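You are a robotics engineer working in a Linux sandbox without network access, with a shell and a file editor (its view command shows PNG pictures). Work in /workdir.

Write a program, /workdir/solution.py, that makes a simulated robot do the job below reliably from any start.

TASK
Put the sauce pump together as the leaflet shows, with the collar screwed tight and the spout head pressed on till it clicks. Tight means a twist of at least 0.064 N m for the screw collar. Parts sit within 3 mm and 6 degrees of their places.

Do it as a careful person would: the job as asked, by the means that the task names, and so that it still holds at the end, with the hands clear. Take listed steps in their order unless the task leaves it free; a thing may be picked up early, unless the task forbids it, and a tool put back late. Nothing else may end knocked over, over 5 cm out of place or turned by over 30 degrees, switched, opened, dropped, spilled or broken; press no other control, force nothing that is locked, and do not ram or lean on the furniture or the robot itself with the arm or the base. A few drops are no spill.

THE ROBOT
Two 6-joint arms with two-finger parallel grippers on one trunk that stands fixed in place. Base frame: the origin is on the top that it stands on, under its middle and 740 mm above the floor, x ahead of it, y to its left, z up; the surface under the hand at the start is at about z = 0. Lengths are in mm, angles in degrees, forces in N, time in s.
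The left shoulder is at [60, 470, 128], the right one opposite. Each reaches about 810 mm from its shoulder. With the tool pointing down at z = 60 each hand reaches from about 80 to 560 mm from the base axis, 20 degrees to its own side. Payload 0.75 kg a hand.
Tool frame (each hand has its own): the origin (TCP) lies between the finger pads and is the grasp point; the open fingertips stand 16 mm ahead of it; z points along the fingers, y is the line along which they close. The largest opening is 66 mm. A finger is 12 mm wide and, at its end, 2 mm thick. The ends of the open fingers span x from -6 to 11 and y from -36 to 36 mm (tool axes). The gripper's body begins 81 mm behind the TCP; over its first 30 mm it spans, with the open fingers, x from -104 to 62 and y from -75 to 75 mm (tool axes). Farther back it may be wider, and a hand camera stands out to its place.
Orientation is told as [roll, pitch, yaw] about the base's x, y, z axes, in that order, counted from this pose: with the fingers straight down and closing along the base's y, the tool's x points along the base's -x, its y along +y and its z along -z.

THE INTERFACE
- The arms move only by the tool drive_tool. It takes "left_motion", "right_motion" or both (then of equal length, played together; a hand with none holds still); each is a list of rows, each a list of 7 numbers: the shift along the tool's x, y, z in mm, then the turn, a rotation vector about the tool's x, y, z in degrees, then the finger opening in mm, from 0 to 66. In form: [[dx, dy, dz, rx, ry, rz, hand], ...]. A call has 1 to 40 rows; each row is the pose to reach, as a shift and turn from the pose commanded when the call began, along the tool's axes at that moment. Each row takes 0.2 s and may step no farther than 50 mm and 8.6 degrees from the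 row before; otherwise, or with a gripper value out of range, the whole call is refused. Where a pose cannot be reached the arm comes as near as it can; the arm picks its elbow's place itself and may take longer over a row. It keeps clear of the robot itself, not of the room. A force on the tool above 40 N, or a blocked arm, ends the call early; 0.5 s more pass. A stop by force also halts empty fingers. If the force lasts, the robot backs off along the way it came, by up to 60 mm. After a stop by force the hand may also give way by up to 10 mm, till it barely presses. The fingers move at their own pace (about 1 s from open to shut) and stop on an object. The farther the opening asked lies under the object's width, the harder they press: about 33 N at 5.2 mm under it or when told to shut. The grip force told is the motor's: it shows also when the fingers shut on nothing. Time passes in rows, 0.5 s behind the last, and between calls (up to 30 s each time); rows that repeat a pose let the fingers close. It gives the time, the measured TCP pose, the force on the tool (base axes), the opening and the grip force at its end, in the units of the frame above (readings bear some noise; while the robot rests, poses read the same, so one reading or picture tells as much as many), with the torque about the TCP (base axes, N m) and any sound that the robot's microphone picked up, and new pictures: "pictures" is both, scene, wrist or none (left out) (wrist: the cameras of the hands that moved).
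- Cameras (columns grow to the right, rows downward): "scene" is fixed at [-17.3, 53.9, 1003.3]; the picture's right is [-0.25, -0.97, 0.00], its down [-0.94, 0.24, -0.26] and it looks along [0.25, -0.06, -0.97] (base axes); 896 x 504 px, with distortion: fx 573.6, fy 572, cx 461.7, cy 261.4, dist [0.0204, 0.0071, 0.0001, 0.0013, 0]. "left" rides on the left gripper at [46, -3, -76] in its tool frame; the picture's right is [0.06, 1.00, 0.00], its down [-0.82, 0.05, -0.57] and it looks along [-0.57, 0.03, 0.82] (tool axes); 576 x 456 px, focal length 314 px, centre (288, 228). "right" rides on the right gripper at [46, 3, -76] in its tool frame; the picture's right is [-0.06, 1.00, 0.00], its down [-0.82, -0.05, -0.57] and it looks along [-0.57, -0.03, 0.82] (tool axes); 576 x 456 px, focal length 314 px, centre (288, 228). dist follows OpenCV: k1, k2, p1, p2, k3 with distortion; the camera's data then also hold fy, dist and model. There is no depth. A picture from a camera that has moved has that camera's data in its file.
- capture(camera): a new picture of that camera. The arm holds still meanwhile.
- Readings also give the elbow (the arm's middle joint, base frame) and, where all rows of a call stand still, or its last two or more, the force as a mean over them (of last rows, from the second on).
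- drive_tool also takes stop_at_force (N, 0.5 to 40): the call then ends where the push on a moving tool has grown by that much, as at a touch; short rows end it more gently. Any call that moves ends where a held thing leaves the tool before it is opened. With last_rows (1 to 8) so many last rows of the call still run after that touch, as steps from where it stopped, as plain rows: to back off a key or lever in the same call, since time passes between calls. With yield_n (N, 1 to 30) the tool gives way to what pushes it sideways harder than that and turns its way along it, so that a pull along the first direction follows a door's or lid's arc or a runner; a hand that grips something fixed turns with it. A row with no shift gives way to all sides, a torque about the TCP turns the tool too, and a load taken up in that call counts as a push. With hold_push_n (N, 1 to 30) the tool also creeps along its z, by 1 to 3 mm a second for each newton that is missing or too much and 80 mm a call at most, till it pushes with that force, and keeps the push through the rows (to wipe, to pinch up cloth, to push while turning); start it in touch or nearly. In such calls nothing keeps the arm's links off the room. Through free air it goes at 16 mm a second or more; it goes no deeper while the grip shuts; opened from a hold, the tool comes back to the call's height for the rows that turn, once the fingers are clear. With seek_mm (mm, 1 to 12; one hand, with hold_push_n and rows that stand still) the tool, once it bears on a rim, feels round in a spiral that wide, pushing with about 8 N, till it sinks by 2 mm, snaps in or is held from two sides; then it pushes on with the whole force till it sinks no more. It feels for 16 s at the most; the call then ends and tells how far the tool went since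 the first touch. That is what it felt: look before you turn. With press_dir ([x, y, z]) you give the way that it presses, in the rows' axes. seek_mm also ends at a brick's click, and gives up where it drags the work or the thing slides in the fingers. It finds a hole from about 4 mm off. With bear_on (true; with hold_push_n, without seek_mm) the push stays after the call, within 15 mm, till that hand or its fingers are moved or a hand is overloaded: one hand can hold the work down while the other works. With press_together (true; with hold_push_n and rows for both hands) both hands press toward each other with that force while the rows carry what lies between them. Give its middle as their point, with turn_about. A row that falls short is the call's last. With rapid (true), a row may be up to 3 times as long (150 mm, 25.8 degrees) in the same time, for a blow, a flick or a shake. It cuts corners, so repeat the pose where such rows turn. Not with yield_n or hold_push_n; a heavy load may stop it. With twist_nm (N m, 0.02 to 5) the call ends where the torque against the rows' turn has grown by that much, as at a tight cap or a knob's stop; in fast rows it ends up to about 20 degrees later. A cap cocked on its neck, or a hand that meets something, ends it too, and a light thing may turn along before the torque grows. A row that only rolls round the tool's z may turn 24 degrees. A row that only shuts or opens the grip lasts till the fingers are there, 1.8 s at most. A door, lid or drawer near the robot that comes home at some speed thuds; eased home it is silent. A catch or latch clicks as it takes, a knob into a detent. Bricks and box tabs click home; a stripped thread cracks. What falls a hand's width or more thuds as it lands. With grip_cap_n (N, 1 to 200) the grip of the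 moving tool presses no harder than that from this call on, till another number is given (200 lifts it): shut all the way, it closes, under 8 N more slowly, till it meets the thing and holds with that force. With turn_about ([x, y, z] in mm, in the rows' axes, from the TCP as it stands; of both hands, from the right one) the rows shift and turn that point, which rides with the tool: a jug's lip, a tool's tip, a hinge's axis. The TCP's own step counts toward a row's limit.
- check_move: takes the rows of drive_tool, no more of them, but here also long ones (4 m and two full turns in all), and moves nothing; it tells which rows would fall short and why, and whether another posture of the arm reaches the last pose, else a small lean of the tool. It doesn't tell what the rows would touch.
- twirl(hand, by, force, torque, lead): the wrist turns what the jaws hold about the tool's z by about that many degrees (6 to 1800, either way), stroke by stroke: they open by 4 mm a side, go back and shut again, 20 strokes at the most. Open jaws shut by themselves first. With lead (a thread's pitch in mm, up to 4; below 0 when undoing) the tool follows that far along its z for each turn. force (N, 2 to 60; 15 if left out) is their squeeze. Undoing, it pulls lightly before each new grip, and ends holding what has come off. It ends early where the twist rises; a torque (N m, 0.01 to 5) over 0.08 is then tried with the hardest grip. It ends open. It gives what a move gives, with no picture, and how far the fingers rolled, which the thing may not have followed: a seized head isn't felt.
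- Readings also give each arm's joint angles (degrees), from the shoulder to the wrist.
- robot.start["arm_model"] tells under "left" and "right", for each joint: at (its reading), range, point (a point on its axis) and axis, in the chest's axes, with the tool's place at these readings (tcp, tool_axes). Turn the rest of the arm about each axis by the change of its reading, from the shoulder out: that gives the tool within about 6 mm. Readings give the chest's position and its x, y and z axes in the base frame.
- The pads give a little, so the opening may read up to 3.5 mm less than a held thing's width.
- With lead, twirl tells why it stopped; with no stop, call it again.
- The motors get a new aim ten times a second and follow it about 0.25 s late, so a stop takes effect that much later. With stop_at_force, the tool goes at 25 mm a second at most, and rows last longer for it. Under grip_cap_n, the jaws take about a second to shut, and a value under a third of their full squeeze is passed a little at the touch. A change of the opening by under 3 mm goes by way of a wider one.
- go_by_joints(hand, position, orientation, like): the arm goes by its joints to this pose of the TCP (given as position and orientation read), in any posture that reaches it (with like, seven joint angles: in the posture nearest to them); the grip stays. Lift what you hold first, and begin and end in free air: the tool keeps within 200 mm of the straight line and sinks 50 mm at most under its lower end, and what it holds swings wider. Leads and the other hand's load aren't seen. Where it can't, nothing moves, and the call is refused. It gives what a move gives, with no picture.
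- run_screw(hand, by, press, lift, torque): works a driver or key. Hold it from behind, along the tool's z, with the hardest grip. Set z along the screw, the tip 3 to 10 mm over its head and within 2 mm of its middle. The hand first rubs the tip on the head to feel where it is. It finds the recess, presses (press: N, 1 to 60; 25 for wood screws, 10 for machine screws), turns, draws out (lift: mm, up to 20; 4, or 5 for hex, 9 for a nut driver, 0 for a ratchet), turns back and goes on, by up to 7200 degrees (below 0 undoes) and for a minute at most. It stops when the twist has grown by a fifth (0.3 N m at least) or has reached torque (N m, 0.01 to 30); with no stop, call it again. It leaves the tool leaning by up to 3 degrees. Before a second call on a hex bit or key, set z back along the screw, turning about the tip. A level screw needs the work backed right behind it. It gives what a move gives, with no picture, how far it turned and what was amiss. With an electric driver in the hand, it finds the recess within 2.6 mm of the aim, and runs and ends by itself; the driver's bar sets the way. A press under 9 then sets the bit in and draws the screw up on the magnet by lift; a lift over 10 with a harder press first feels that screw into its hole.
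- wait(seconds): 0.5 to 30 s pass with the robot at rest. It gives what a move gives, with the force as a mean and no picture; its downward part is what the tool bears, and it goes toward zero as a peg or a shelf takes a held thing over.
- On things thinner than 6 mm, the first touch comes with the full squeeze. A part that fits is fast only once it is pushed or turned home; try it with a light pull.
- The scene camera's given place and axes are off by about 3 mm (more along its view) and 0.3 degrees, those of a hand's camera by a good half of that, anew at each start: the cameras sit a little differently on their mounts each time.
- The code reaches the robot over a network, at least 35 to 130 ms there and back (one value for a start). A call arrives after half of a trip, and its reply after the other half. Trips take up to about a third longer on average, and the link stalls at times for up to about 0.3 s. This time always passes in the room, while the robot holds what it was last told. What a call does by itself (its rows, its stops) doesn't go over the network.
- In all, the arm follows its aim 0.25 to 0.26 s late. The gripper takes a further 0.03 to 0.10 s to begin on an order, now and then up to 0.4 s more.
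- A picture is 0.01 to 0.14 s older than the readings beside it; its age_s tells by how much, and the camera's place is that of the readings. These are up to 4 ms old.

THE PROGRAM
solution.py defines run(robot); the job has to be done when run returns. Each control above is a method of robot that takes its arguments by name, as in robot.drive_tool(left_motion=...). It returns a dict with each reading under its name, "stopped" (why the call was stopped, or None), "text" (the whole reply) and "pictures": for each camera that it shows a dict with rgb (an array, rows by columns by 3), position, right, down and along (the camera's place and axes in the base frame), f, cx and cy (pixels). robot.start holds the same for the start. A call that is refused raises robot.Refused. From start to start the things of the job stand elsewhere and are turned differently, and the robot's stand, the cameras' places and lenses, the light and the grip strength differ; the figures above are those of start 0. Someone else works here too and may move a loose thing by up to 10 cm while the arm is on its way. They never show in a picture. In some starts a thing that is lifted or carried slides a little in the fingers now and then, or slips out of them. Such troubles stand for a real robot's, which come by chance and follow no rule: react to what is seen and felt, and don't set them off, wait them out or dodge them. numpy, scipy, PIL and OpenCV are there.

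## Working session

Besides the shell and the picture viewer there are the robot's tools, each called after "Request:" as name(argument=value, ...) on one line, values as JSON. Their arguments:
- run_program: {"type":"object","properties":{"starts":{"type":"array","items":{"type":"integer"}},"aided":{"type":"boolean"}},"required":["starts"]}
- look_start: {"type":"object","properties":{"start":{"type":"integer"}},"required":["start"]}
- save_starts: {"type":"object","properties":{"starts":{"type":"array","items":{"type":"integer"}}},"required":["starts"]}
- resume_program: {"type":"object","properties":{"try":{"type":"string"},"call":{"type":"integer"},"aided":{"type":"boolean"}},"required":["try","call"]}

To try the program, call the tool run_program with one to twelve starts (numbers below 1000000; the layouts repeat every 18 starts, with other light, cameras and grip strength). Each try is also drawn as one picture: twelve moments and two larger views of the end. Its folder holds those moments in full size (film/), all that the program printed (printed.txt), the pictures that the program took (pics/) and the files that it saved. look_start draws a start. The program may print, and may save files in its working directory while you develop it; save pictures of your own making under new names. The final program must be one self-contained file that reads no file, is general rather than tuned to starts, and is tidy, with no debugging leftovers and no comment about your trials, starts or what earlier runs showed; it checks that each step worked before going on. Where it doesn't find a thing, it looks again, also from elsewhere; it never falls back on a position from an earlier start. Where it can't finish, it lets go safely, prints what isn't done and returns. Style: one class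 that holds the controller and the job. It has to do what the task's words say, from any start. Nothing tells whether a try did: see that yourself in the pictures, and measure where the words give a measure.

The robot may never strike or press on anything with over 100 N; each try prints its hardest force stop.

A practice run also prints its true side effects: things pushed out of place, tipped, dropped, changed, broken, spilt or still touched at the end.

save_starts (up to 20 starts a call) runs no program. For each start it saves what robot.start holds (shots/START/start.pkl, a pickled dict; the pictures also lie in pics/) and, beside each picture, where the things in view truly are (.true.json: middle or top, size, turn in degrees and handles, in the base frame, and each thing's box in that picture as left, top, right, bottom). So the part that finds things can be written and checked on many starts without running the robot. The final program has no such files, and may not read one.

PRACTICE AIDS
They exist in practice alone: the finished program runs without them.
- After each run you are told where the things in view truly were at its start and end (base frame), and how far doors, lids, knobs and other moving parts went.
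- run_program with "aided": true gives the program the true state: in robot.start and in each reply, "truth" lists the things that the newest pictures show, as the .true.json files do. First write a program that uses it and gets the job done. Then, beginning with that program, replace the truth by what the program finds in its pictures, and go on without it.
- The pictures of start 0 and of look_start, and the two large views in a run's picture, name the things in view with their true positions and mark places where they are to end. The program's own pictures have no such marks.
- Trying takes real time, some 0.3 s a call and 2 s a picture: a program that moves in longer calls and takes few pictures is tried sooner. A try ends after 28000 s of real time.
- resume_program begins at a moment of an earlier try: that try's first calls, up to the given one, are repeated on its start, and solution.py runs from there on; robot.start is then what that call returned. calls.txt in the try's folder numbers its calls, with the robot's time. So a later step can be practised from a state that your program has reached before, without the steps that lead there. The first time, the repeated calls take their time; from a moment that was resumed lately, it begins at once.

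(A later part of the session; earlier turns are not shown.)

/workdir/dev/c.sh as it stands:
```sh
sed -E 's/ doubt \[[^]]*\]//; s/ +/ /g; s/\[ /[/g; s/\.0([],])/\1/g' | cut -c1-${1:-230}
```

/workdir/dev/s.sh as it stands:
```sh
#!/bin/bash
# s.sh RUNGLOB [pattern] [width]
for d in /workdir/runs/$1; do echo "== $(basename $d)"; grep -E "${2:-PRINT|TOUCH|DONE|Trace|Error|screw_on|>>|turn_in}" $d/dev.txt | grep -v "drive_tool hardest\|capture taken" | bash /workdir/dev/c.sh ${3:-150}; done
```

```bash
cd /workdir && cat src/10_head.py src/30_shapes.py src/40_vision.py
```

```text
"""Puts the sauce pump together: lid, barrel, ball, spring, plunger, collar, spout head.

The arms' readings are some degrees off, so the program first calibrates both arms against the jar,
the lid and the trays.  Things are found by fitting their outlines to the edges in the pictures.
Poses are 4x4 matrices in the base frame, lengths are in mm and angles in degrees.
"""
from types import SimpleNamespace as Record

import cv2
import numpy as np
from scipy.spatial.transform import Rotation

# ---------------------------------------------------------------- poses

X, Y, Z = np.eye(3)
DOWN = np.diag([-1.0, 1.0, -1.0])


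def rot(vector):
    return cv2.Rodrigues(np.radians(np.asarray(vector, float)))[0]


def rotvec(matrix):
    return Rotation.from_matrix(matrix[:3, :3]).as_rotvec(degrees=True)


def frame(place=(0, 0, 0), axes=np.eye(3)):
    pose = np.eye(4)
    pose[:3, :3], pose[:3, 3] = axes, place
    return pose


def upright(place, yaw=0.0):
    return frame(place, rot(Z * yaw))


def inverse(pose):
    return frame(-pose[:3, :3].T @ pose[:3, 3], pose[:3, :3].T)


def carry(pose, points):
    return np.asarray(points, float) @ pose[:3, :3].T + pose[:3, 3]


def shifted(pose, by):
    return frame(pose[:3, 3] + by, pose[:3, :3])


def turned(pose, turns):
    """The pose turned about the vertical through its origin by each of these angles."""
    return [frame(pose[:3, 3], rot(Z * turn) @ pose[:3, :3]) for turn in turns]


def nudged(pose, step):
    """The pose turned about its own origin by step[:3] and shifted by step[3:], in base axes."""
    return frame(pose[:3, 3] + step[3:], rot(step[:3]) @ pose[:3, :3])


def step_between(first, second):
    return np.r_[rotvec(second[:3, :3] @ first[:3, :3].T), second[:3, 3] - first[:3, 3]]


def heading(vector):
    return np.degrees(np.arctan2(vector[1], vector[0]))


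def yaw_of(pose):
    return heading(pose[:3, 0])


def tilt_of(pose):
    return np.degrees(np.arccos(np.clip(pose[2, 2], -1, 1)))


def wrap(angle, period=360.0):
    return (angle + period / 2) % period - period / 2


def length(vector):
    return np.linalg.norm(vector, axis=-1)


def unit(vector):
    return vector / (length(vector)[..., None] + 1e-12)


def pointing(yaw, pitch=0.0):
    """Tool axes with the camera looking toward yaw; a positive pitch makes it look more steeply down."""
    return rot(Z * yaw) @ rot(Y * pitch) @ DOWN


# ---------------------------------------------------------------- shapes
# An edge is a row of eleven numbers: a point, the edge's direction, the change of colour that is expected
# from its left to its right (zero for any change), its weight and a zero.  Outlines run counter-clockwise.
# A row that ends in a colour instead marks a point that shows that colour.

ANY, FROM_BRIGHT = np.zeros(3), np.full(3, -0.58)
FROM_DARK, FROM_GREEN, FROM_RED = -FROM_BRIGHT, np.array([1.4, -1.4, 0]), np.array([-.7, 1.1, .3])
RED, GREEN, GREY, PLAIN = 8, 9, 10, 11


def edges(points, directions, tone=ANY, weight=1.0):
    rows = np.zeros((len(points), 11))
    rows[:, :3], rows[:, 3:6], rows[:, 6:9], rows[:, 9] = points, directions, tone, weight
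    return rows


def line(start, end, tone=ANY, weight=1.0, step=2.5):
    span = np.subtract(end, start)
    count = max(2, round(length(span) / step))
    return edges(start + np.outer(np.arange(count) + .5, span / count), unit(span), tone, weight)


def ring(radius, z, tone=ANY, weight=1.0):
    angles = np.linspace(0, 2 * np.pi, int(14 + 1.8 * radius), endpoint=False)
    outward = np.c_[np.cos(angles), np.sin(angles), 0 * angles]
    return edges(radius * outward + z * Z, np.cross(Z, outward), tone, weight)


def oblong(long, wide, z, corner=0.0, tone=ANY, weight=1.0, step=2.5):
    """The straight stretches of a level rectangle whose corners are rounded or cut."""
    sides = []
    for turn, (out, along) in zip((0, 90, 180, 270), ((long, wide), (wide, long)) * 2):
        ends = np.array([[out / 2, corner - along / 2, z], [out / 2, along / 2 - corner, z]]) @ rot(Z * turn).T
        sides.append(line(*ends, tone, weight, step))
    return np.vstack(sides)


def posts(side, low, high, tone=ANY, weight=1.0):
    return np.vstack([line([x, y, low], [x, y, high], tone, weight)
                      for x in (-side / 2, side / 2) for y in (-side / 2, side / 2)])


def tinted(colour, weight, *lines):
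    rows = np.vstack(lines)
    rows[:, 9:] = weight, colour
    return rows


def rod(radius, start, end, tone=ANY, weight=1.0):
    """A solid cylinder; a number for an end is a height on the z axis."""
    start, end = (Z * end if np.isscalar(end) else np.array(end, float) for end in (start, end))
    return Record(radius=radius, start=start, span=length(end - start), axis=unit(end - start), tone=tone,
                  weight=weight)


def block(long, wide, low, high):
    return np.array([[-long / 2, -wide / 2, low], [long / 2, wide / 2, high]])


def shape(*lines, rods=(), blocks=(), ball=0.0):
    return Record(edges=np.vstack([np.empty((0, 11)), *lines]), rods=rods, blocks=blocks, ball=ball)


def outline(form, eye):
    """The edges of a shape, the limbs of its round parts and the horizon that a ball mirrors, as seen from eye."""
    rows = [form.edges.copy()]
    rows[0][(form.edges[:, 2] > eye[2]) & (form.edges[:, 5] == 0), 3:6] *= -1
    for part in form.rods:
        toward = eye - part.start
        toward = toward - part.axis * (toward @ part.axis)
        if part.weight and length(toward) > 1.3 * part.radius:
            cosine, toward = part.radius / length(toward), unit(toward)
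            for side in (1, -1):
                out = toward * cosine + side * np.cross(part.axis, toward) * np.sqrt(1 - cosine ** 2)
                ends = part.start + part.radius * out + np.outer([.5, part.span - .5], part.axis)
                rows.append(line(*ends[::side], part.tone, part.weight))
    if form.ball:
        toward = eye - form.ball * Z
        sine = form.ball / length(toward)
        first = unit(np.cross(toward, [.1, .2, 1.0]))
        axes = np.array([first, np.cross(unit(toward), first), unit(toward)])
        limb = ring(form.ball * np.sqrt(1 - sine ** 2), form.ball * sine)
        rows.append(edges(limb[:, :3] @ axes + form.ball * Z, limb[:, 3:6] @ axes, weight=.7))
        level = ring(1.0, 0.0)
        rows.append(edges(form.ball * (unit(unit(toward) + level[:, :3]) + Z), level[:, 3:6]))
    return np.vstack(rows)


def hidden(form, points, eye, slack=0.25):
    """Which of the points the shape's solid parts hide from eye."""
    ray, result = eye - points + 1e-9, np.zeros(len(points), bool)
    for low, high in form.blocks:
        first, second = (low + slack - points) / ray, (high - slack - points) / ray
        result |= np.minimum(first, second).max(1).clip(0) < np.maximum(first, second).min(1).clip(None, 1)
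    for part in form.rods:
        height, climb = (points - part.start) @ part.axis, ray @ part.axis + 1e-9
        first, second = (slack - height) / climb, (part.span - slack - height) / climb
        enter, leave = np.minimum(first, second).clip(0), np.maximum(first, second).clip(None, 1)
        aside, drift = points - part.start - np.outer(height, part.axis), ray - np.outer(climb, part.axis)
        nearest = np.clip(-(aside * drift).sum(1) / ((drift * drift).sum(1) + 1e-9), enter, leave)
        result |= (enter < leave) & (length(aside + drift * nearest[:, None]) < part.radius - slack)
    return result


def clearance(form, points):
    """How far each of the points lies from the shape's solid parts."""
    gaps = [length(np.maximum(low - points, points - high).clip(0)) for low, high in form.blocks]
    for part in form.rods:
        height = (points - part.start) @ part.axis
        aside = length(points - part.start - height[..., None] * part.axis) - part.radius
        gaps.append(np.hypot(aside.clip(0), np.maximum(-height, height - part.span).clip(0)))
    if form.ball:
        gaps.append(length(points - form.ball * Z) - form.ball)
    return np.min(gaps, 0)


def walls(long, wide, height, thick):
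    return ([block(thick, wide, 0, height) + X * side * (long - thick) / 2 for side in (1, -1)]
            + [block(long, thick, 0, height) + Y * side * (wide - thick) / 2 for side in (1, -1)])


TRAY = shape(oblong(170.3, 260.4, 9.5, 15, FROM_GREEN, step=6), oblong(170.3, 260.4, 0, 15, FROM_GREEN, .3, 6),
             tinted(GREEN, 2, oblong(150, 240, 5, step=25), oblong(70, 160, 5, step=25)),
             blocks=walls(170, 260, 9.5, 5),
             rods=[rod(11, [44 * side, 73 * side, 0], [44 * side, 73 * side, 14], weight=0) for side in (1, -1)])
SHAPES = {
    "lid tray": TRAY,
    "parts tray": TRAY,
    "leaflet": shape(oblong(297, 420, 2, step=8), tinted(GREY, 1, oblong(285, 408, 2, step=16)),
                     blocks=[block(297, 420, 0, 2)]),
    "stand": shape(blocks=[np.array([[-300, -32, 0], [32, 32, 600]])],
                   rods=[rod(50, 0, 70)] + [rod(radius, place * [1, 1, 0], place * [1, 1, 0] + height * Z)
                                            for place in SHOULDER.values() for radius, height in ((102, 22), (58, 175))]),
    "jar": shape(oblong(189.4, 109.2, 85.3, 14, FROM_BRIGHT, step=5), oblong(186.2, 106, 85.3, 12, FROM_DARK, step=5),
                 tinted(GREY, 1, oblong(150, 70, 85, step=15)), blocks=[block(188, 108, 0, 84)]),
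    "label": shape(tinted(RED, 1, *(line([x, -55, 34], [x, -55, 57]) for x in range(-42, 43, 7)))),
    "lid": shape(oblong(196.8, 116.6, 11.8, 2, step=6), oblong(49.7, 49.7, 29.6, 1),
                 oblong(37.6, 37.6, 29.6, 1, weight=.4), oblong(49.7, 49.7, 11.8, 1, FROM_DARK),
                 posts(49.7, 11.8, 29.6), tinted(GREY, 2, oblong(175, 95, 12, step=15)),
                 blocks=[block(180, 100, 0, 9.8), block(196, 116, 9.8, 11.8), block(49.7, 49.7, 11.8, 29.6)]),
    "barrel": shape(ring(14.45, 102.3, FROM_DARK), ring(24.05, 86.4), ring(24, 83.6, weight=.5),
                    ring(15.8, 0, weight=.5),
                    rods=[rod(16, 0, 83.6), rod(24, 83.6, 86.4), rod(15.7, 86.4, 102.3, weight=.4)]),
    "square": shape(oblong(35, 35, 68.5, 2.3, step=1.5),
                    *(line([x, y, 68.5], [x, y, 83], step=1.5) for one in (-17.5, 17.5) for other in (-15.2, 15.2)
                      for x, y in ((one, other), (other, one))),
                    rods=[rod(24, 83.6, 86.4, weight=0), rod(16, 0, 68.5, weight=0)],
                    blocks=[block(35, 30.4, 68.5, 84), block(30.4, 35, 68.5, 84)]),
    "ball": shape(tinted(GREY, .8, ring(1.5, 13)), tinted(PLAIN, .3, ring(15, 6)), ball=8.0),
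    "spring": shape(ring(12.1, 35.2), ring(9.85, 35, FROM_DARK, .4), ring(12.1, 1.2, weight=1.5),
                    tinted(GREY, .5, ring(5, 34.5)), rods=[rod(12.3, 0, 35, weight=.5)]),
    "plunger": shape(ring(12.85, 13.8), ring(12.35, 0, weight=.5), ring(4.8, 86.4),
                     tinted(GREY, 1, line(4 * Z, 82 * Z)),
                     rods=[rod(12.7, 0, 13.8), rod(5.95, 13.8, 84.5)]),
    "collar": shape(ring(21.3, 16.5, FROM_DARK), ring(21.3, 1, FROM_DARK), ring(7.5, 16.5),
                    tinted(GREY, 1, ring(14, 9)),
                    rods=[rod(21.3, 1, 16.5, FROM_DARK)]),
    "head": shape(ring(14.1, 34, weight=.3), ring(17, 30.3, FROM_RED), ring(16.85, 18.3, FROM_RED),
                  ring(12.65, .5, FROM_RED), ring(6.3, .5, FROM_DARK),
                  tinted(RED, 2, ring(11, 24), ring(7, 9), line([17, 0, 23.5], [60, 0, 23.5])),
                  rods=[rod(16.85, 18.3, 30.3, FROM_RED), rod(12.65, .5, 18.3, FROM_RED), rod(14, 29, 33, weight=0),
                        rod(3.9, [17, 0, 23.5], [60.5, 0, 23.5], FROM_RED),
                        rod(3.9, [62.7, 0, 21.5], [68, 0, 11], FROM_RED)]),
}


# ---------------------------------------------------------------- pictures

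# One finger at no opening, in tool axes: tip, tip, root, carriage, carriage, back.
FINGER = np.array([[8.83, 0, 16.05], [-1.5, 0, 16.1], [-28.15, 7.1, -60], [-2, 70, -70], [21, 48, -38], [21, 24, -37],
                   [15.85, 22.45, -25]])


def project(view, points):
    """Columns and rows of points in a view, and their depths."""
    local = (points - view.camera[:3, 3]) @ view.camera[:3, :3]
    return local[..., :2] / np.maximum(local[..., 2:], 1.0) * view.focal + view.centre, local[..., 2]


def sample(image, places, method=cv2.INTER_LINEAR):
    """The image's values at a two-dimensional array of places."""
    return cv2.remap(image, places.astype(np.float32), None, method)


def make_view(name, picture, read, joints, gap):
    """A picture without distortion, with the part of it that the fingers leave free."""
    rgb, centre = np.asarray(picture["rgb"], np.uint8), np.array([picture["cx"], picture["cy"]]) - .5
    view = Record(name=name, focal=picture["f"], centre=centre, read=read, joints=joints, gap=gap, maps=None,
                  jitter=np.zeros(6), fingers=None)
    free = np.full(rgb.shape[:2], 255, np.uint8)
    if name == "scene":
        lens = [np.array([[view.focal, 0, centre[0]], [0, fy, centre[1]], [0, 0, 1]])
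                for fy in (picture.get("fy", view.focal), view.focal)]
        rgb, free = (cv2.undistort(image, lens[0], np.asarray(picture.get("dist", np.zeros(5)), float), None, lens[1])
                     for image in (rgb, free))
        axes = Rotation.from_matrix(np.array([picture[key] for key in ("right", "down", "along")]).T).as_matrix()
        view.given = frame(picture["position"], axes)
    else:
        view.camera = MOUNT[name]
        fingers = [(FINGER + Y * gap / 2) * [1, side, 1] for side in (1, -1)]
        for corners in fingers:
            cv2.fillPoly(free, [project(view, corners)[0].round().astype(np.int32)], 0)
        view.fingers = shape(*(line(*np.array(ends)[::side], FROM_DARK, step=1.5)
                               for side, (tip, heel, root, *_, back) in zip((1, -1), fingers)
                               for ends in ((tip, heel), (heel, .6 * heel + .4 * root), (.6 * tip + .4 * back, tip))))
    view.rgb = rgb
    view.free = cv2.erode(free, np.ones((5, 5) if name == "scene" else (15, 15), np.uint8), borderValue=255) > 250
    view.free[:2] = view.free[-2:] = view.free[:, :2] = view.free[:, -2:] = False
    return view


def in_sight(view, places):
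    columns, rows = (np.clip(places[..., k] + .5, 0, view.free.shape[1 - k] - 1).astype(int) for k in (0, 1))
    return view.free[rows, columns]


def set_camera(view, errors):
    """Works out where the tools and the camera truly were when the picture was taken."""
    view.tools, view.twists = {}, {}
    for hand in SIDE:
        motion, view.twists[hand] = arm_error(hand, view.joints[hand], errors[hand])
        view.tools[hand] = motion @ view.read[hand]
    if view.name == "scene":
        view.camera = nudged(view.given, errors["scene"])
    else:
        view.camera = view.tools[view.name] @ nudged(MOUNT[view.name], errors[view.name][MOUNT_ERRORS])
    view.camera = nudged(view.camera, view.jitter)


def place_in(view, body):
    """A body's pose in the base frame; that of a held body is kept in its hand's frame."""
    return view.tools[body.hand] @ body.pose if body.hand else body.pose


def seen_edges(view, body, others=(), pose=None):
    """A body's edges in the base frame that nothing known hides, with their places and normals in the picture."""
    pose, eye = place_in(view, body) if pose is None else pose, view.camera[:3, 3]
    near_eye = carry(inverse(pose), eye)
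    rows = outline(body.shape, near_eye)
    rows = rows[(rows[:, 10] > 0) | ~hidden(body.shape, rows[:, :3], near_eye)]
    rows[:, :3], rows[:, 3:6] = carry(pose, rows[:, :3]), rows[:, 3:6] @ pose[:3, :3].T
    for other in others:
        if other is not body and len(rows):
            back = inverse(place_in(view, other))
            rows = rows[~hidden(other.shape, carry(back, rows[:, :3]), carry(back, eye))]
    places, depths = project(view, rows[:, :3])
    along = project(view, rows[:, :3] + rows[:, 3:6])[0] - places
    rows[:, 9] *= np.minimum(1.0, length(along) * 1.2) * (depths > 20)
    return rows, places, unit(along)[:, ::-1] * [-1, 1]


def edge_profiles(view, body, others, reach):
    """The edges in the picture across each of a body's own, and how these move with a twist of the body."""
    rows, places, normals = seen_edges(view, body, others)
    if body.shape is not view.fingers:
        keep = in_sight(view, places) & (rows[:, 9] > 0) & (rows[:, 10] == 0)
        rows, places, normals = rows[keep], places[keep], normals[keep]
    if len(rows) < 4:
        return None
    offsets = np.arange(-reach - 2, reach + 3)
    across = places[:, None] + normals[:, None] * offsets[:, None]
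    aside = normals[:, None, ::-1] * [1, -1]
    left, middle, right = (sample(view.rgb, across + aside * step, cv2.INTER_CUBIC).astype(np.float32)
                           for step in (-1.2, 0, 1.2))
    colours = (left + middle + right) / 3
    change, crossing = colours[:, 2:] - colours[:, :-2], length(right - left)[:, 1:-1]
    tones = rows[:, None, 6:9]
    contrast = np.where(tones.any(2), (change * tones).sum(2), length(change))
    before, peak, after = contrast[:, :-2], contrast[:, 1:-1], contrast[:, 2:]
    found = offsets[2:-2] + ((after - before) / (2 * np.maximum(2 * peak - before - after, 1e-3))).clip(-.5, .5)
    clear = (peak - .5 * crossing[:, 1:-1]).clip(0) / (colours[:, 2:-2].mean(2) + 60)
    strength = clear ** 2 / (clear ** 2 + .12 ** 2) * (peak > before) * (peak >= after)
    if body.shape is not view.fingers:
        strength *= in_sight(view, across[:, 2:-2])
    depth = (rows[:, :3] - view.camera[:3, 3]) @ view.camera[:3, 2]
    slope = np.c_[normals * view.focal, -((places - view.centre) * normals).sum(1)] / depth[:, None]
    slope = slope @ view.camera[:3, :3].T
    return Record(found=found, strength=strength, weight=rows[:, 9], places=places, normals=normals,
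                  slopes=np.c_[np.radians(np.cross(rows[:, :3], slope)), slope])


def pull(profile, moved, width):
    """How far each edge is drawn by the picture's edges within about width pixels, and how surely."""
    gaps = profile.found - moved[:, None]
    shares = profile.strength / (1 + (gaps / width) ** 2) ** 2
    total = shares.sum(1)
    return (shares * gaps).sum(1) / (total + 1e-9), profile.weight * total / (total + .3)


def twists_about(origin, axes):
    """Twists about the base's origin for turns about these axes through origin and shifts along them."""
    return np.hstack([joint_twists(axes.T, origin, np.zeros(3)), np.vstack([np.zeros((3, 3)), axes])])


def adjust(views, bodies, others, errors, widths, calibrate=False):
    """Moves the bodies, and if asked the errors of arms and cameras, till the outlines lie on the pictures' edges.

    Each body is held to its guess by its spread.  Each picture's camera may be a little off by itself.
    """
    spreads = [body.spread for body in bodies] + [JITTER] * len(views)
    names = list(errors) if calibrate else []
    spreads += [SCENE_SPREAD if name == "scene" else ERROR_SPREAD for name in names]
    ends = np.cumsum([0] + [len(spread) for spread in spreads])
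    slots = [slice(*ends[k:k + 2]) for k in range(len(spreads))]
    view_slots, error_slots = slots[len(bodies):], dict(zip(names, slots[len(bodies) + len(views):]))
    prior = np.concatenate(spreads) ** -2.0
    for width in widths:
        terms = []
        for view, view_slot in zip(views, view_slots):
            eye = view.camera[:3, 3]
            fingers = [Record(shape=view.fingers, hand=view.name, pose=np.eye(4))] * (calibrate and bool(view.fingers))
            for body, slot in zip(bodies + fingers, slots[:len(bodies)] + [None]):
                profile = edge_profiles(view, body, others if slot else (), int(2.5 * width + 2))
                if profile is None:
                    continue
                links = np.zeros((6, ends[-1]))
                links[:, view_slot] = -twists_about(eye, np.eye(3)) * (body.hand != view.name)
                if slot:
                    axes = view.tools[body.hand][:3, :3] if body.hand else np.eye(3)
                    links[:, slot] = twists_about(place_in(view, body)[:3, 3], axes)
                if calibrate and view.name == "scene":
                    links[:, error_slots["scene"]] = -twists_about(eye, np.eye(3))
                elif calibrate:
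                    mount = twists_about(eye, view.tools[view.name][:3, :3])
                    links[:, error_slots[view.name]] = -np.c_[view.twists[view.name] * (not body.hand), mount]
                used = links.any(0).nonzero()[0]
                terms.append((profile, used, profile.slopes @ links[:, used], body))
        strayed = np.concatenate([step_between(body.guess, body.pose) for body in bodies]
                                 + [view.jitter for view in views] + [errors[name] for name in names])
        step = np.zeros(ends[-1])
        for _ in range(4):
            stiffness, force = np.diag(prior), -prior * (strayed + step)
            for profile, used, slopes, _body in terms:
                gaps, sureness = pull(profile, slopes @ step[used], width)
                weights = sureness * min(1.0, 60 / profile.weight.sum()) / max(width, 1.0) ** 2 * 2
                stiffness[np.ix_(used, used)] += slopes.T @ (slopes * weights[:, None])
                force[used] += slopes.T @ (weights * gaps)
            step += 1.4 * np.linalg.solve(stiffness, force)
        for body, slot in zip(bodies, slots):
            body.pose = nudged(body.pose, step[slot])
        for name in names:
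            errors[name] = errors[name] + step[error_slots[name]]
        for view, slot in zip(views, view_slots):
            view.jitter = view.jitter + step[slot]
            set_camera(view, errors)
    doubt = np.sqrt(np.diag(np.linalg.inv(stiffness)))
    for body, slot in zip(bodies, slots):
        mine = [(pull(profile, slopes @ step[used], 1.0)[1].sum(), profile.weight.sum())
                for profile, used, slopes, owner in terms if owner is body]
        matched, body.seen = np.sum(mine, 0) if mine else (0.0, 0.0)
        body.match, body.doubt = matched / (body.seen + 3), doubt[slot]


def colour_maps(image):
    """How surely each pixel is red, green, grey (against the wood's tint), and as plain as table or tray."""
    r, g, b = np.moveaxis(image + 5, 2, 0)
    wood = (r > 1.08 * g) & (r < 1.4 * g) & (g > 1.12 * b) & (g > 90)
    bluer = b / r - (np.median((b / r)[wood]) if wood.sum() > 2000 else .66)
    red, green, grey = np.clip([(r / g - 1.35) / .3, np.minimum(.92 - r / g, .94 - b / g) / .06,
                                np.minimum(r / g - .84, bluer - .04) / .06], 0, 1)
    return [red, green, grey, 1 - np.maximum(red, grey)]


def edge_maps(view):
    """For eight directions, how clear an edge of that direction lies near each pixel; then the colour maps."""
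    if view.maps is None:
        image = cv2.GaussianBlur(view.rgb.astype(np.float32), (0, 0), .7)
        right, down = (cv2.Sobel(image, cv2.CV_32F, *order, scale=.25) for order in ((1, 0), (0, 1)))
        xx, xy, yy = ((first * second).sum(2) for first, second in ((right, right), (right, down), (down, down)))
        power = (xx + yy) / (cv2.blur(image.mean(2), (5, 5)) + 60) ** 2
        clear, double = power / (power + .15 ** 2) * view.free, np.arctan2(2 * xy, xx - yy)
        maps = [clear * np.cos(double - k * np.pi / 4).clip(0) for k in range(8)]
        maps = [cv2.GaussianBlur(cv2.dilate(one.astype(np.float32), np.ones((2, 2))), (0, 0), .8) for one in maps]
        view.maps = (255 * np.array(maps + colour_maps(image)) * view.free).astype(np.uint8)
    return view.maps


def sweep(view, rows, normals, origin, steps):
    """For each small step of these edges about origin, the weight that finds an edge and the weight in sight."""
    if not len(rows):
        return np.zeros((2, len(steps)))
    local, arm = carry(inverse(view.camera), rows[:, :3]), rows[:, :3] - origin
    moves = np.concatenate([np.radians(np.cross(np.eye(3)[:, None], arm)), np.eye(3)[:, None] + 0 * arm])
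    moves = np.moveaxis(moves @ view.camera[:3, :3], 2, 0).astype(np.float32)
    x, y, z = steps.astype(np.float32) @ moves + local.T[:, None].astype(np.float32)
    scale, (height, width) = view.focal / np.maximum(z, 1), view.free.shape
    pixels = ((y * scale + view.centre[1] + .5).clip(0, height - 1).astype(np.int32) * width
              + (x * scale + view.centre[0] + .5).clip(0, width - 1).astype(np.int32))
    bins = np.round(np.arctan2(normals[:, 1], normals[:, 0]) / np.pi * 8).astype(np.int32) % 8
    bins = np.maximum(bins, rows[:, 10].astype(np.int32))
    weight = rows[:, 9].astype(np.float32)
    return np.array([edge_maps(view).take(pixels + bins * height * width) @ weight / 255,
                     view.free.take(pixels) @ weight])


def grid(*ranges):
    """All steps within the six half ranges, each given with its spacing as a pair, or as 0."""
    axes = [np.arange(-(one[0] // one[1]), one[0] // one[1] + 1) * one[1] if one else [0.0] for one in ranges]
    return np.stack(np.meshgrid(*axes, indexing="ij"), -1).reshape(-1, 6)


def search(views, body, others, steps, stride=1):
    """Moves the body by the step that lays it best on the pictures; gives a score for that."""
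    found, seen = total = np.zeros((2, len(steps)))
    for view in views:
        origin, axes = place_in(view, body)[:3, 3], view.tools[body.hand][:3, :3] if body.hand else np.eye(3)
        place, depth = project(view, origin)
        if depth > 20 and (abs(place - view.centre) < view.centre + 100 * view.focal / depth).all():
            rows, _, normals = seen_edges(view, body, others)
            moves = (steps.reshape(-1, 3) @ axes.T).reshape(-1, 6)
            total += stride * sweep(view, rows[::stride], normals[::stride], origin, moves)
    scores = (found - .3 * seen) / np.sqrt(seen + 30)
    body.pose = nudged(body.pose, steps[scores.argmax()])
    return scores.max()


def search_from(poses, views, body, others, steps, stride=1):
    """Searches from each of these poses and leaves the body where it lies best; gives the score there."""
    tries = []
    for pose in poses:
        body.pose = pose
        tries.append((search(views, body, others, steps, stride), body.pose))
    score, body.pose = max(tries, key=lambda one: one[0])
    return score


def colours_seen(views, body, others):
    """For each colour, the weight of a body's marked points that show it, and the weight of those in sight."""
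    total = np.full((4, 2), .1)
    for view in views:
        rows, _, normals = seen_edges(view, body, others)
        for colour in set(rows[:, 10]) - {0}:
            chosen = rows[:, 10] == colour
            total[int(colour) - RED] += sweep(view, rows[chosen], normals[chosen], 0, np.zeros((1, 6)))[:, 0]
    return total.T


def shades(view, pose, height, *radii):
    """The picture's brightness round circles about a pose's axis, one row for each."""
    points = np.multiply.outer(radii, ring(8, 0)[:, :3] / 8) + height * Z
    return sample(view.rgb, project(view, carry(pose, points))[0]).mean(2)


def shows_inside(view, barrel, name):
    """Whether a picture down the barrel shows the ball's glint, or the spring's top coil round its dark core."""
    wall, flange, core = (np.median(shades(view, barrel, *circles)) for circles in ((100, 12), (86, 20), (63, 5, 6, 7)))
    glint = np.percentile(shades(view, barrel, 16, 1, 2, 3, 4, 5), 96)
    coil = np.median(shades(view, barrel, 63, 9, 10, 11, 12, 13).max(0))
    if name == "ball":
        return glint > 1.6 * wall
    return coil > max(3 * core, .6 * glint) and wall < .8 * max(flange, coil)


def best_turn(view, bodies, others):
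    """The turn of the camera that lays these bodies best on its picture, and the weight of edges then found."""
    rows, places, normals = (np.concatenate(one) for one in zip(*(seen_edges(view, body, others) for body in bodies)))
    near = (rows[:, 9] > .4) & (rows[:, 10] == 0) & (abs(places - view.centre) < view.centre + 40).all(1)
    steps = grid((7, .5), (7, .5), (6, 1.5), 0, 0, 0)
    steps[:, :3] = steps[:, :3] @ view.camera[:3, :3].T
    found, seen = sweep(view, rows[near], normals[near], view.camera[:3, 3], steps)
    best = np.argmax(found - .15 * seen)
    return -steps[best], found[best]


def rough_errors(views, bodies, others):
    """A first estimate of an arm's errors, from how far each of its pictures looks aside."""
    slopes, offsets = [], []
    for view in views:
        turn, found = best_turn(view, bodies, others)
        if found > 25:
            eye, axes = view.camera[:3, 3], view.camera[:3, :3]
            twists = np.c_[view.twists[view.name], twists_about(eye, np.eye(3)) @ turn]
            ahead = np.radians(np.cross(twists[:3].T, eye + 250 * axes[:, 2])).T + twists[3:]
            seen = np.vstack([3 * axes[:, 2] @ twists[:3], axes[:, :2].T @ ahead])
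            slopes.append(seen[:, :-1])
            offsets.append(seen[:, -1])
    errors, weights = np.zeros(len(ERROR_SPREAD)), np.ones(len(slopes))
    for _ in range(10 * bool(slopes)):
        stiffness = np.einsum("n,nij,nik->jk", weights, slopes, slopes) + np.diag(9 / ERROR_SPREAD[:14] ** 2)
        errors[:14] = np.linalg.solve(stiffness, np.einsum("n,nij,ni->j", weights, slopes, offsets))
        weights = 1 / (1 + (length(np.array(slopes) @ errors[:14] - offsets) / 5) ** 2)
    return errors


JITTER = np.array([.08, .08, .08, .4, .4, .4])
SCENE_SPREAD = np.array([.3, .3, .3, 3, 3, 4])
```

```bash
cd /workdir && for s in 13 1 5 7; do bash dev/s.sh "030_start$s" 'PRINT|FORCED|TOUCH|meeting|Trace|scan|plan ' 170 | awk 'NR==1 || $1>45' | tail -32; done
```

```text
168 plan ball left 4.0 22 [87. 57. 38. 4. 69. -8.] [243. 96. 128.] t0.9
202 plan spring left 3.2 22 [62. 44. 60. 9. 64. -32.] [243. 96. 116.] t0.7
202 plan spring left 3.2 22 [62. 44. 60. 9. 64. -32.] [243. 96. 116.] t0.7
225 FORCED spring [282. 21. 146.]
226 PRINT Setback: forced drop of the spring.
236 scan spring 3 t0 [281 22 104] y0 t0 m0.57 s175 | spring:[275, 25, 106] z[88, 124] yaw-149.0 tilt0
236 plan spring left 0.9 22 [64. 29. 69. 3. 81. -13.] [243. 96. 116.] t0.6
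236 plan spring left 0.9 22 [64. 29. 69. 3. 81. -13.] [243. 96. 116.] t0.5
272 ease spring TOUCH h74.9 off [-0.3 0.5] [0.3 0.3] last [-0.7 0.9] Fz 3 4 3 3 4 8
285 ease spring TOUCH h74.8 off [-0. 0.] [0.1 0.1] last [0. 0.1] Fz 4 4 3 3 3 3 3 6 9
299 ease spring TOUCH h74.8 off [-0.1 0. ] [0.4 0.4] last [0.5 0.6] Fz 3 3 3 2 4 2 7
331 plan plunger left 0.3 22 [40. 18. 94. 2. 66. 8.] [243. 96. 89.] t0.1
331 plan plunger left 0.3 22 [40. 18. 94. 2. 66. 8.] [243. 96. 89.] t0.1
383 plan collar none t0.2
383 plan collar right 5.0 22 [42. -6. 142. 1. 45. -34.] [110. 40. 0.] t1.1
415 plan collar left 0.9 22 [83. 23. 99. 3. 57. 66.] [244. 96. 119.] t0.2
542 PRINT Setback: stopped in row 3 (left hand): the held thing left the tool; the commanded pose is now the measured one.
565 plan head none t0.0
565 plan head none t0.0
565 plan head right 21.5 22 [30. 25. 109. 19. 90. 17.] [256. -284. 33.] t1.1
577 meeting (np.float64(9.873395109949666), array([300., 0., 300.]), array([63., -3., 103., 10., 13., -47.]), array([48., 3., 83., 42., 59., -46.])) t24.7
608 plan head left 0.5 22 [57. 44. 59. 3. 76. 40.] [229. 89. 166.] t0.2
621 FORCED head [361. 10. 133.]
622 PRINT Setback: forced drop of the head.
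632 scan head 3 t1 [442 28 18] y75 t180 m0.57 s463 | head:[443, 57, 17] z[0, 33] yaw-15.0 tilt180
636 scan head 2 t2 [442 28 18] y75 t180 m0.56 s326 | [442 28 18] y75 t180 m0.56 s326 | head:[443, 57, 17] z[0, 33] yaw-15.0 tilt180
636 plan head none t0.0
636 plan head none t0.0
636 plan head right 25.6 22 [61. 54. 47. -27. 68. 68.] [442. 28. 33.] t1.0
649 Traceback (most recent call last):
 meeting = self.plan_meeting(part)
 traced('plan_meeting',lambda s,r,p: s.robot.say('meeting',r and (r.cost,r.meeting[:3,3],s.joints_to(p.hand,r.meeting@inverse(p.pose)).round(),s.joints_to(OTHER[p.hand],r
421 scan plunger 2 t1 [449 -306 10] y59 t100 m0.30 s216 | [462 -292 8] y-60 t95 m0.30 s217 | plunger:[186, 100, 95] z[52, 138] yaw121.0 tilt0
425 scan plunger 2 t2 [439 -304 10] y-99 t99 m0.35 s212 | [440 -284 11] y90 t94 m0.33 s219 | plunger:[186, 100, 95] z[52, 138] yaw121.0 tilt0
425 plan plunger none t0.0
425 plan plunger right 20.1 22 [38. 39. 81. -29. 87. -43.] [280. 0. 0.] t0.1
427 PRINT Setback: the plunger wasn't where it had been.
435 scan plunger 3 t0 [421 -304 43] y-0 t0 m0.29 s225 | [456 -340 42] y0 t0 m0.24 s234 | plunger:[186, 100, 95] z[52, 138] yaw121.0 tilt0
439 scan plunger 2 t1 [439 -303 14] y-90 t95 m0.25 s226 | [443 -321 12] y-120 t97 m0.25 s222 | plunger:[186, 100, 95] z[52, 138] yaw121.0 tilt0
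439 scan plunger 3 t4 [470 -330 9] y110 t98 m0.28 s317 | [436 -300 17] y93 t92 m0.27 s329 | plunger:[186, 100, 95] z[52, 138] yaw121.0 tilt0
443 scan plunger 2 t1 [476 -310 14] y104 t90 m0.28 s232 | [468 -311 7] y130 t97 m0.27 s230 | plunger:[186, 100, 95] z[52, 138] yaw121.0 tilt0
447 scan plunger 2 t1 [470 -304 8] y142 t91 m0.29 s201 | [438 -301 15] y-90 t95 m0.24 s230 | plunger:[186, 100, 95] z[52, 138] yaw121.0 tilt0
451 scan plunger 2 t1 [477 -313 13] y-80 t93 m0.28 s231 | [469 -314 11] y130 t95 m0.27 s229 | plunger:[186, 100, 95] z[52, 138] yaw121.0 tilt0
491 scan plunger 19 t5 [436 -267 45] y0 t0 m0.27 s663 | [419 -86 37] y-0 t0 m0.24 s657 | plunger:[186, 100, 95] z[52, 138] yaw121.0 tilt0
495 scan plunger 2 t1 [452 -281 10] y140 t94 m0.26 s226 | [438 -301 14] y-90 t97 m0.23 s225 | plunger:[186, 100, 95] z[52, 138] yaw121.0 tilt0
495 scan plunger 19 t50 [423 -283 9] y-100 t103 m0.34 s665 | [440 -304 13] y-90 t93 m0.29 s562 | plunger:[186, 100, 95] z[52, 138] yaw121.0 tilt0
499 scan plunger 2 t1 [442 -272 10] y-90 t94 m0.25 s209 | [451 -281 12] y-60 t93 m0.24 s223 | plunger:[186, 100, 95] z[52, 138] yaw121.0 tilt0
503 scan plunger 2 t1 [474 -322 8] y-60 t97 m0.28 s214 | [471 -316 10] y121 t92 m0.27 s225 | plunger:[186, 100, 95] z[52, 138] yaw121.0 tilt0
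507 scan plunger 2 t1 [441 -276 13] y-90 t94 m0.26 s231 | [438 -302 5] y-90 t98 m0.21 s229 | plunger:[186, 100, 95] z[52, 138] yaw121.0 tilt0
507 PRINT Setback: the plunger wasn't found.
515 scan plunger 3 t1 [422 -304 41] y0 t0 m0.28 s224 | [459 -340 38] y0 t0 m0.23 s234 | plunger:[186, 100, 95] z[52, 138] yaw121.0 tilt0
519 scan plunger 2 t1 [438 -301 17] y-90 t95 m0.25 s228 | [444 -321 11] y-120 t97 m0.24 s223 | plunger:[186, 100, 95] z[52, 138] yaw121.0 tilt0
519 scan plunger 3 t4 [469 -328 14] y109 t92 m0.28 s319 | [463 -318 13] y117 t92 m0.27 s318 | plunger:[186, 100, 95] z[52, 138] yaw121.0 tilt0
523 scan plunger 2 t1 [476 -311 12] y-81 t91 m0.28 s231 | [464 -308 10] y120 t98 m0.24 s231 | plunger:[186, 100, 95] z[52, 138] yaw121.0 tilt0
527 scan plunger 2 t1 [470 -313 10] y130 t94 m0.28 s230 | [478 -313 12] y-80 t93 m0.28 s230 | plunger:[186, 100, 95] z[52, 138] yaw121.0 tilt0
531 scan plunger 2 t1 [470 -306 10] y141 t92 m0.29 s201 | [438 -301 16] y-90 t97 m0.24 s228 | plunger:[186, 100, 95] z[52, 138] yaw121.0 tilt0
571 scan plunger 19 t4 [448 -301 39] y-0 t0 m0.25 s623 | [457 -310 42] y-0 t0 m0.25 s602 | plunger:[186, 100, 95] z[52, 138] yaw121.0 tilt0
575 scan plunger 2 t1 [456 -277 13] y-40 t94 m0.27 s229 | [471 -322 8] y110 t99 m0.27 s225 | plunger:[186, 100, 95] z[52, 138] yaw121.0 tilt0
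575 scan plunger 19 t56 [421 -285 14] y-90 t96 m0.35 s637 | [441 -303 16] y-90 t93 m0.29 s564 | plunger:[186, 100, 95] z[52, 138] yaw121.0 tilt0
579 scan plunger 2 t1 [451 -280 13] y-60 t96 m0.24 s223 | [439 -301 13] y-100 t98 m0.21 s230 | plunger:[186, 100, 95] z[52, 138] yaw121.0 tilt0
583 scan plunger 2 t1 [471 -316 10] y121 t93 m0.26 s226 | [439 -303 12] y-90 t99 m0.22 s230 | plunger:[186, 100, 95] z[52, 138] yaw121.0 tilt0
587 scan plunger 2 t2 [442 -273 11] y-90 t94 m0.26 s206 | [444 -320 13] y-120 t98 m0.22 s224 | plunger:[186, 100, 95] z[52, 138] yaw121.0 tilt0
587 PRINT Setback: the plunger wasn't found.
588 PRINT Not fitted: plunger, collar, head
187 plan barrel left 0.3 22 [68. 21. 68. -3. 89. 26.] [289. 92. 23.] t0.2
261 plan ball right 6.5 22 [58. -8. 152. 52. 34. -106.] [288. 93. 128.] t1.2
261 plan ball right 2.6 22 [79. -2. 137. -2. 45. -10.] [130. -10. 0.] t1.3
292 plan ball left 0.8 22 [83. 34. 82. -3. 63. -33.] [288. 93. 128.] t0.3
323 plan spring none t0.7
323 plan spring right 2.5 22 [45. 31. 84. -2. 66. 18.] [130. -10. 0.] t0.7
359 plan spring left 0.8 22 [83. 33. 81. -3. 64. -33.] [288. 92. 116.] t0.3
398 ease spring TOUCH h71.8 off [0.2 -0. ] [0.3 0.1] last [0.3 -0.1] Fz 2 1 3 2 2 3 2 3 7
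411 ease spring TOUCH h72.0 off [-0.2 0.3] [0.3 0.1] last [-0.1 0.2] Fz 2 2 2 2 3 2 3 1 8
423 ease spring TOUCH h71.6 off [-0. -0.4] [0.4 0.2] last [-0.3 -0.3] Fz 2 2 2 3 2 2 2 6 8
437 ease spring TOUCH h71.8 off [0.1 -0.4] [0.6 0.2] last [-0.9 -0.7] Fz 3 3 2 3 3 -0 1 2 5 9
463 plan plunger left 1.2 22 [50. 46. 48. -3. 85. 38.] [288. 91. 89.] t0.4
463 plan plunger left 1.2 22 [50. 46. 48. -3. 85. 38.] [288. 91. 89.] t0.3
518 plan collar none t0.1
518 plan collar right 2.8 22 [30. 26. 95. -2. 59. -13.] [130. -10. 0.] t0.7
531 FORCED collar [214. -67. 192.]
532 PRINT Setback: forced drop of the collar.
549 PRINT Setback: the collar wasn't where it had been.
557 scan collar 3 t0 [189 -32 14] y-180 t180 m0.48 s243 | collar:[193, -26, 16] z[-2, 33] yaw108.0 tilt158
561 scan collar 2 t0 [189 -32 5] y180 t180 m0.44 s164 | [189 -32 5] y180 t180 m0.44 s164 | collar:[193, -26, 16] z[-2, 33] yaw108.0 tilt158
561 plan collar none t0.0
561 plan collar none t0.0
561 plan collar right 27.6 22 [71. 24. 100. 10. 44. -41.] [189. -32. 17.] t1.0
570 PRINT Setback: the collar wasn't where it had been.
578 scan collar 3 t0 [190 -32 14] y-180 t180 m0.40 s239 | collar:[193, -26, 16] z[-2, 33] yaw108.0 tilt158
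582 scan collar 2 t0 [189 -32 6] y-180 t180 m0.36 s165 | [189 -32 6] y-180 t180 m0.35 s165 | collar:[193, -26, 16] z[-2, 33] yaw108.0 tilt158
582 plan collar none t0.0
582 plan collar none t0.0
582 plan collar left 28.8 22 [77. 54. 46. -3. 94. 5.] [189. -32. 17.] t1.0
595 Traceback (most recent call last):
 meeting = self.plan_meeting(part)
 traced('plan_meeting',lambda s,r,p: s.robot.say('meeting',r and (r.cost,r.meeting[:3,3],s.joints_to(p.hand,r.meeting@inverse(p.pose)).round(),s.joints_to(OTHER[p.hand],r
== 030_start7
46 plan lid left 0.5 22 [28. 2. 128. 2. 50. 24.] [272. 117. 77.] t0.1
46 plan lid left 0.5 22 [28. 2. 128. 2. 50. 24.] [272. 117. 77.] t0.1
58 FORCED lid [292. 285. 131.]
59 PRINT Setback: forced drop of the lid.
69 scan lid 3 t3 [301 278 19] y123 t0 m0.23 s638 | [336 163 20] y105 t0 m0.07 s251 | lid:[297, 283, 63] z[-3, 128] yaw-53.0 tilt28
69 scan lid 3 t2 [299 276 17] y126 t0 m0.23 s638 | [334 162 19] y103 t0 m0.07 s240 | lid:[297, 283, 63] z[-3, 128] yaw-53.0 tilt28
108 scan lid 19 t50 [562 -14 18] y90 t0 m0.27 s572 | [566 217 17] y89 t0 m0.24 s830 | lid:[297, 283, 63] z[-3, 128] yaw-53.0 tilt28
112 scan lid 2 t3 [575 20 24] y90 t0 m0.22 s440 | [576 47 23] y89 t0 m0.21 s420 | lid:[297, 283, 63] z[-3, 128] yaw-53.0 tilt28
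112 scan lid 19 t50 [561 -21 19] y90 t0 m0.28 s570 | [566 217 17] y89 t0 m0.25 s830 | lid:[297, 283, 63] z[-3, 128] yaw-53.0 tilt28
116 scan lid 2 t3 [544 27 17] y-0 t0 m0.24 s434 | [574 -22 22] y90 t0 m0.22 s465 | lid:[297, 283, 63] z[-3, 128] yaw-53.0 tilt28
121 scan lid 2 t2 [574 10 19] y90 t0 m0.20 s455 | [571 29 11] y88 t0 m0.20 s469 | lid:[297, 283, 63] z[-3, 128] yaw-53.0 tilt28
121 PRINT Setback: the lid wasn't found.
129 scan lid 3 t2 [299 277 18] y123 t0 m0.23 s638 | lid:[297, 283, 63] z[-3, 128] yaw-53.0 tilt28
129 scan lid 3 t2 [299 277 18] y123 t0 m0.23 s638 | lid:[297, 283, 63] z[-3, 128] yaw-53.0 tilt28
168 scan lid 19 t62 [557 31 21] y90 t0 m0.27 s1073 | [558 -20 20] y90 t0 m0.26 s1102 | lid:[297, 283, 63] z[-3, 128] yaw-53.0 tilt28
172 scan lid 2 t2 [572 29 12] y88 t0 m0.21 s463 | [574 11 20] y90 t0 m0.21 s449 | lid:[297, 283, 63] z[-3, 128] yaw-53.0 tilt28
177 scan lid 2 t2 [544 27 17] y-1 t0 m0.24 s433 | [575 46 23] y90 t0 m0.22 s413 | lid:[297, 283, 63] z[-3, 128] yaw-53.0 tilt28
182 scan lid 2 t4 [574 204 15] y90 t0 m0.22 s480 | [574 217 16] y90 t0 m0.21 s472 | lid:[297, 283, 63] z[-3, 128] yaw-53.0 tilt28
182 scan lid 19 t57 [557 31 21] y90 t0 m0.27 s1073 | [558 -20 20] y90 t0 m0.26 s1102 | lid:[297, 283, 63] z[-3, 128] yaw-53.0 tilt28
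186 scan lid 2 t2 [574 29 20] y90 t0 m0.22 s463 | [612 28 13] y179 t0 m0.21 s431 | lid:[297, 283, 63] z[-3, 128] yaw-53.0 tilt28
191 scan lid 2 t3 [574 20 24] y90 t0 m0.21 s433 | [575 48 23] y90 t0 m0.21 s413 | lid:[297, 283, 63] z[-3, 128] yaw-53.0 tilt28
196 scan lid 2 t2 [574 216 14] y90 t0 m0.24 s452 | [612 227 20] y-0 t0 m0.16 s462 | lid:[297, 283, 63] z[-3, 128] yaw-53.0 tilt28
196 PRINT Setback: the lid wasn't found.
204 scan lid 3 t3 [299 276 20] y126 t0 m0.23 s637 | lid:[297, 283, 63] z[-3, 128] yaw-53.0 tilt28
204 scan lid 3 t2 [299 277 19] y126 t0 m0.23 s637 | lid:[297, 283, 63] z[-3, 128] yaw-53.0 tilt28
243 scan lid 19 t60 [565 215 18] y90 t0 m0.26 s810 | [568 -9 13] y90 t0 m0.23 s749 | lid:[297, 283, 63] z[-3, 128] yaw-53.0 tilt28
247 scan lid 2 t3 [574 195 18] y90 t0 m0.19 s483 | [591 187 22] y68 t0 m0.14 s473 | lid:[297, 283, 63] z[-3, 128] yaw-53.0 tilt28
247 scan lid 19 t53 [565 215 18] y90 t0 m0.26 s810 | [576 -126 18] y103 t0 m0.21 s849 | lid:[297, 283, 63] z[-3, 128] yaw-53.0 tilt28
251 scan lid 2 t3 [575 202 13] y90 t0 m0.20 s480 | [634 256 14] y-0 t0 m0.15 s421 | lid:[297, 283, 63] z[-3, 128] yaw-53.0 tilt28
251 PRINT Setback: the lid wasn't found.
252 PRINT Not fitted: lid, barrel, ball, spring, plunger, collar, head
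```

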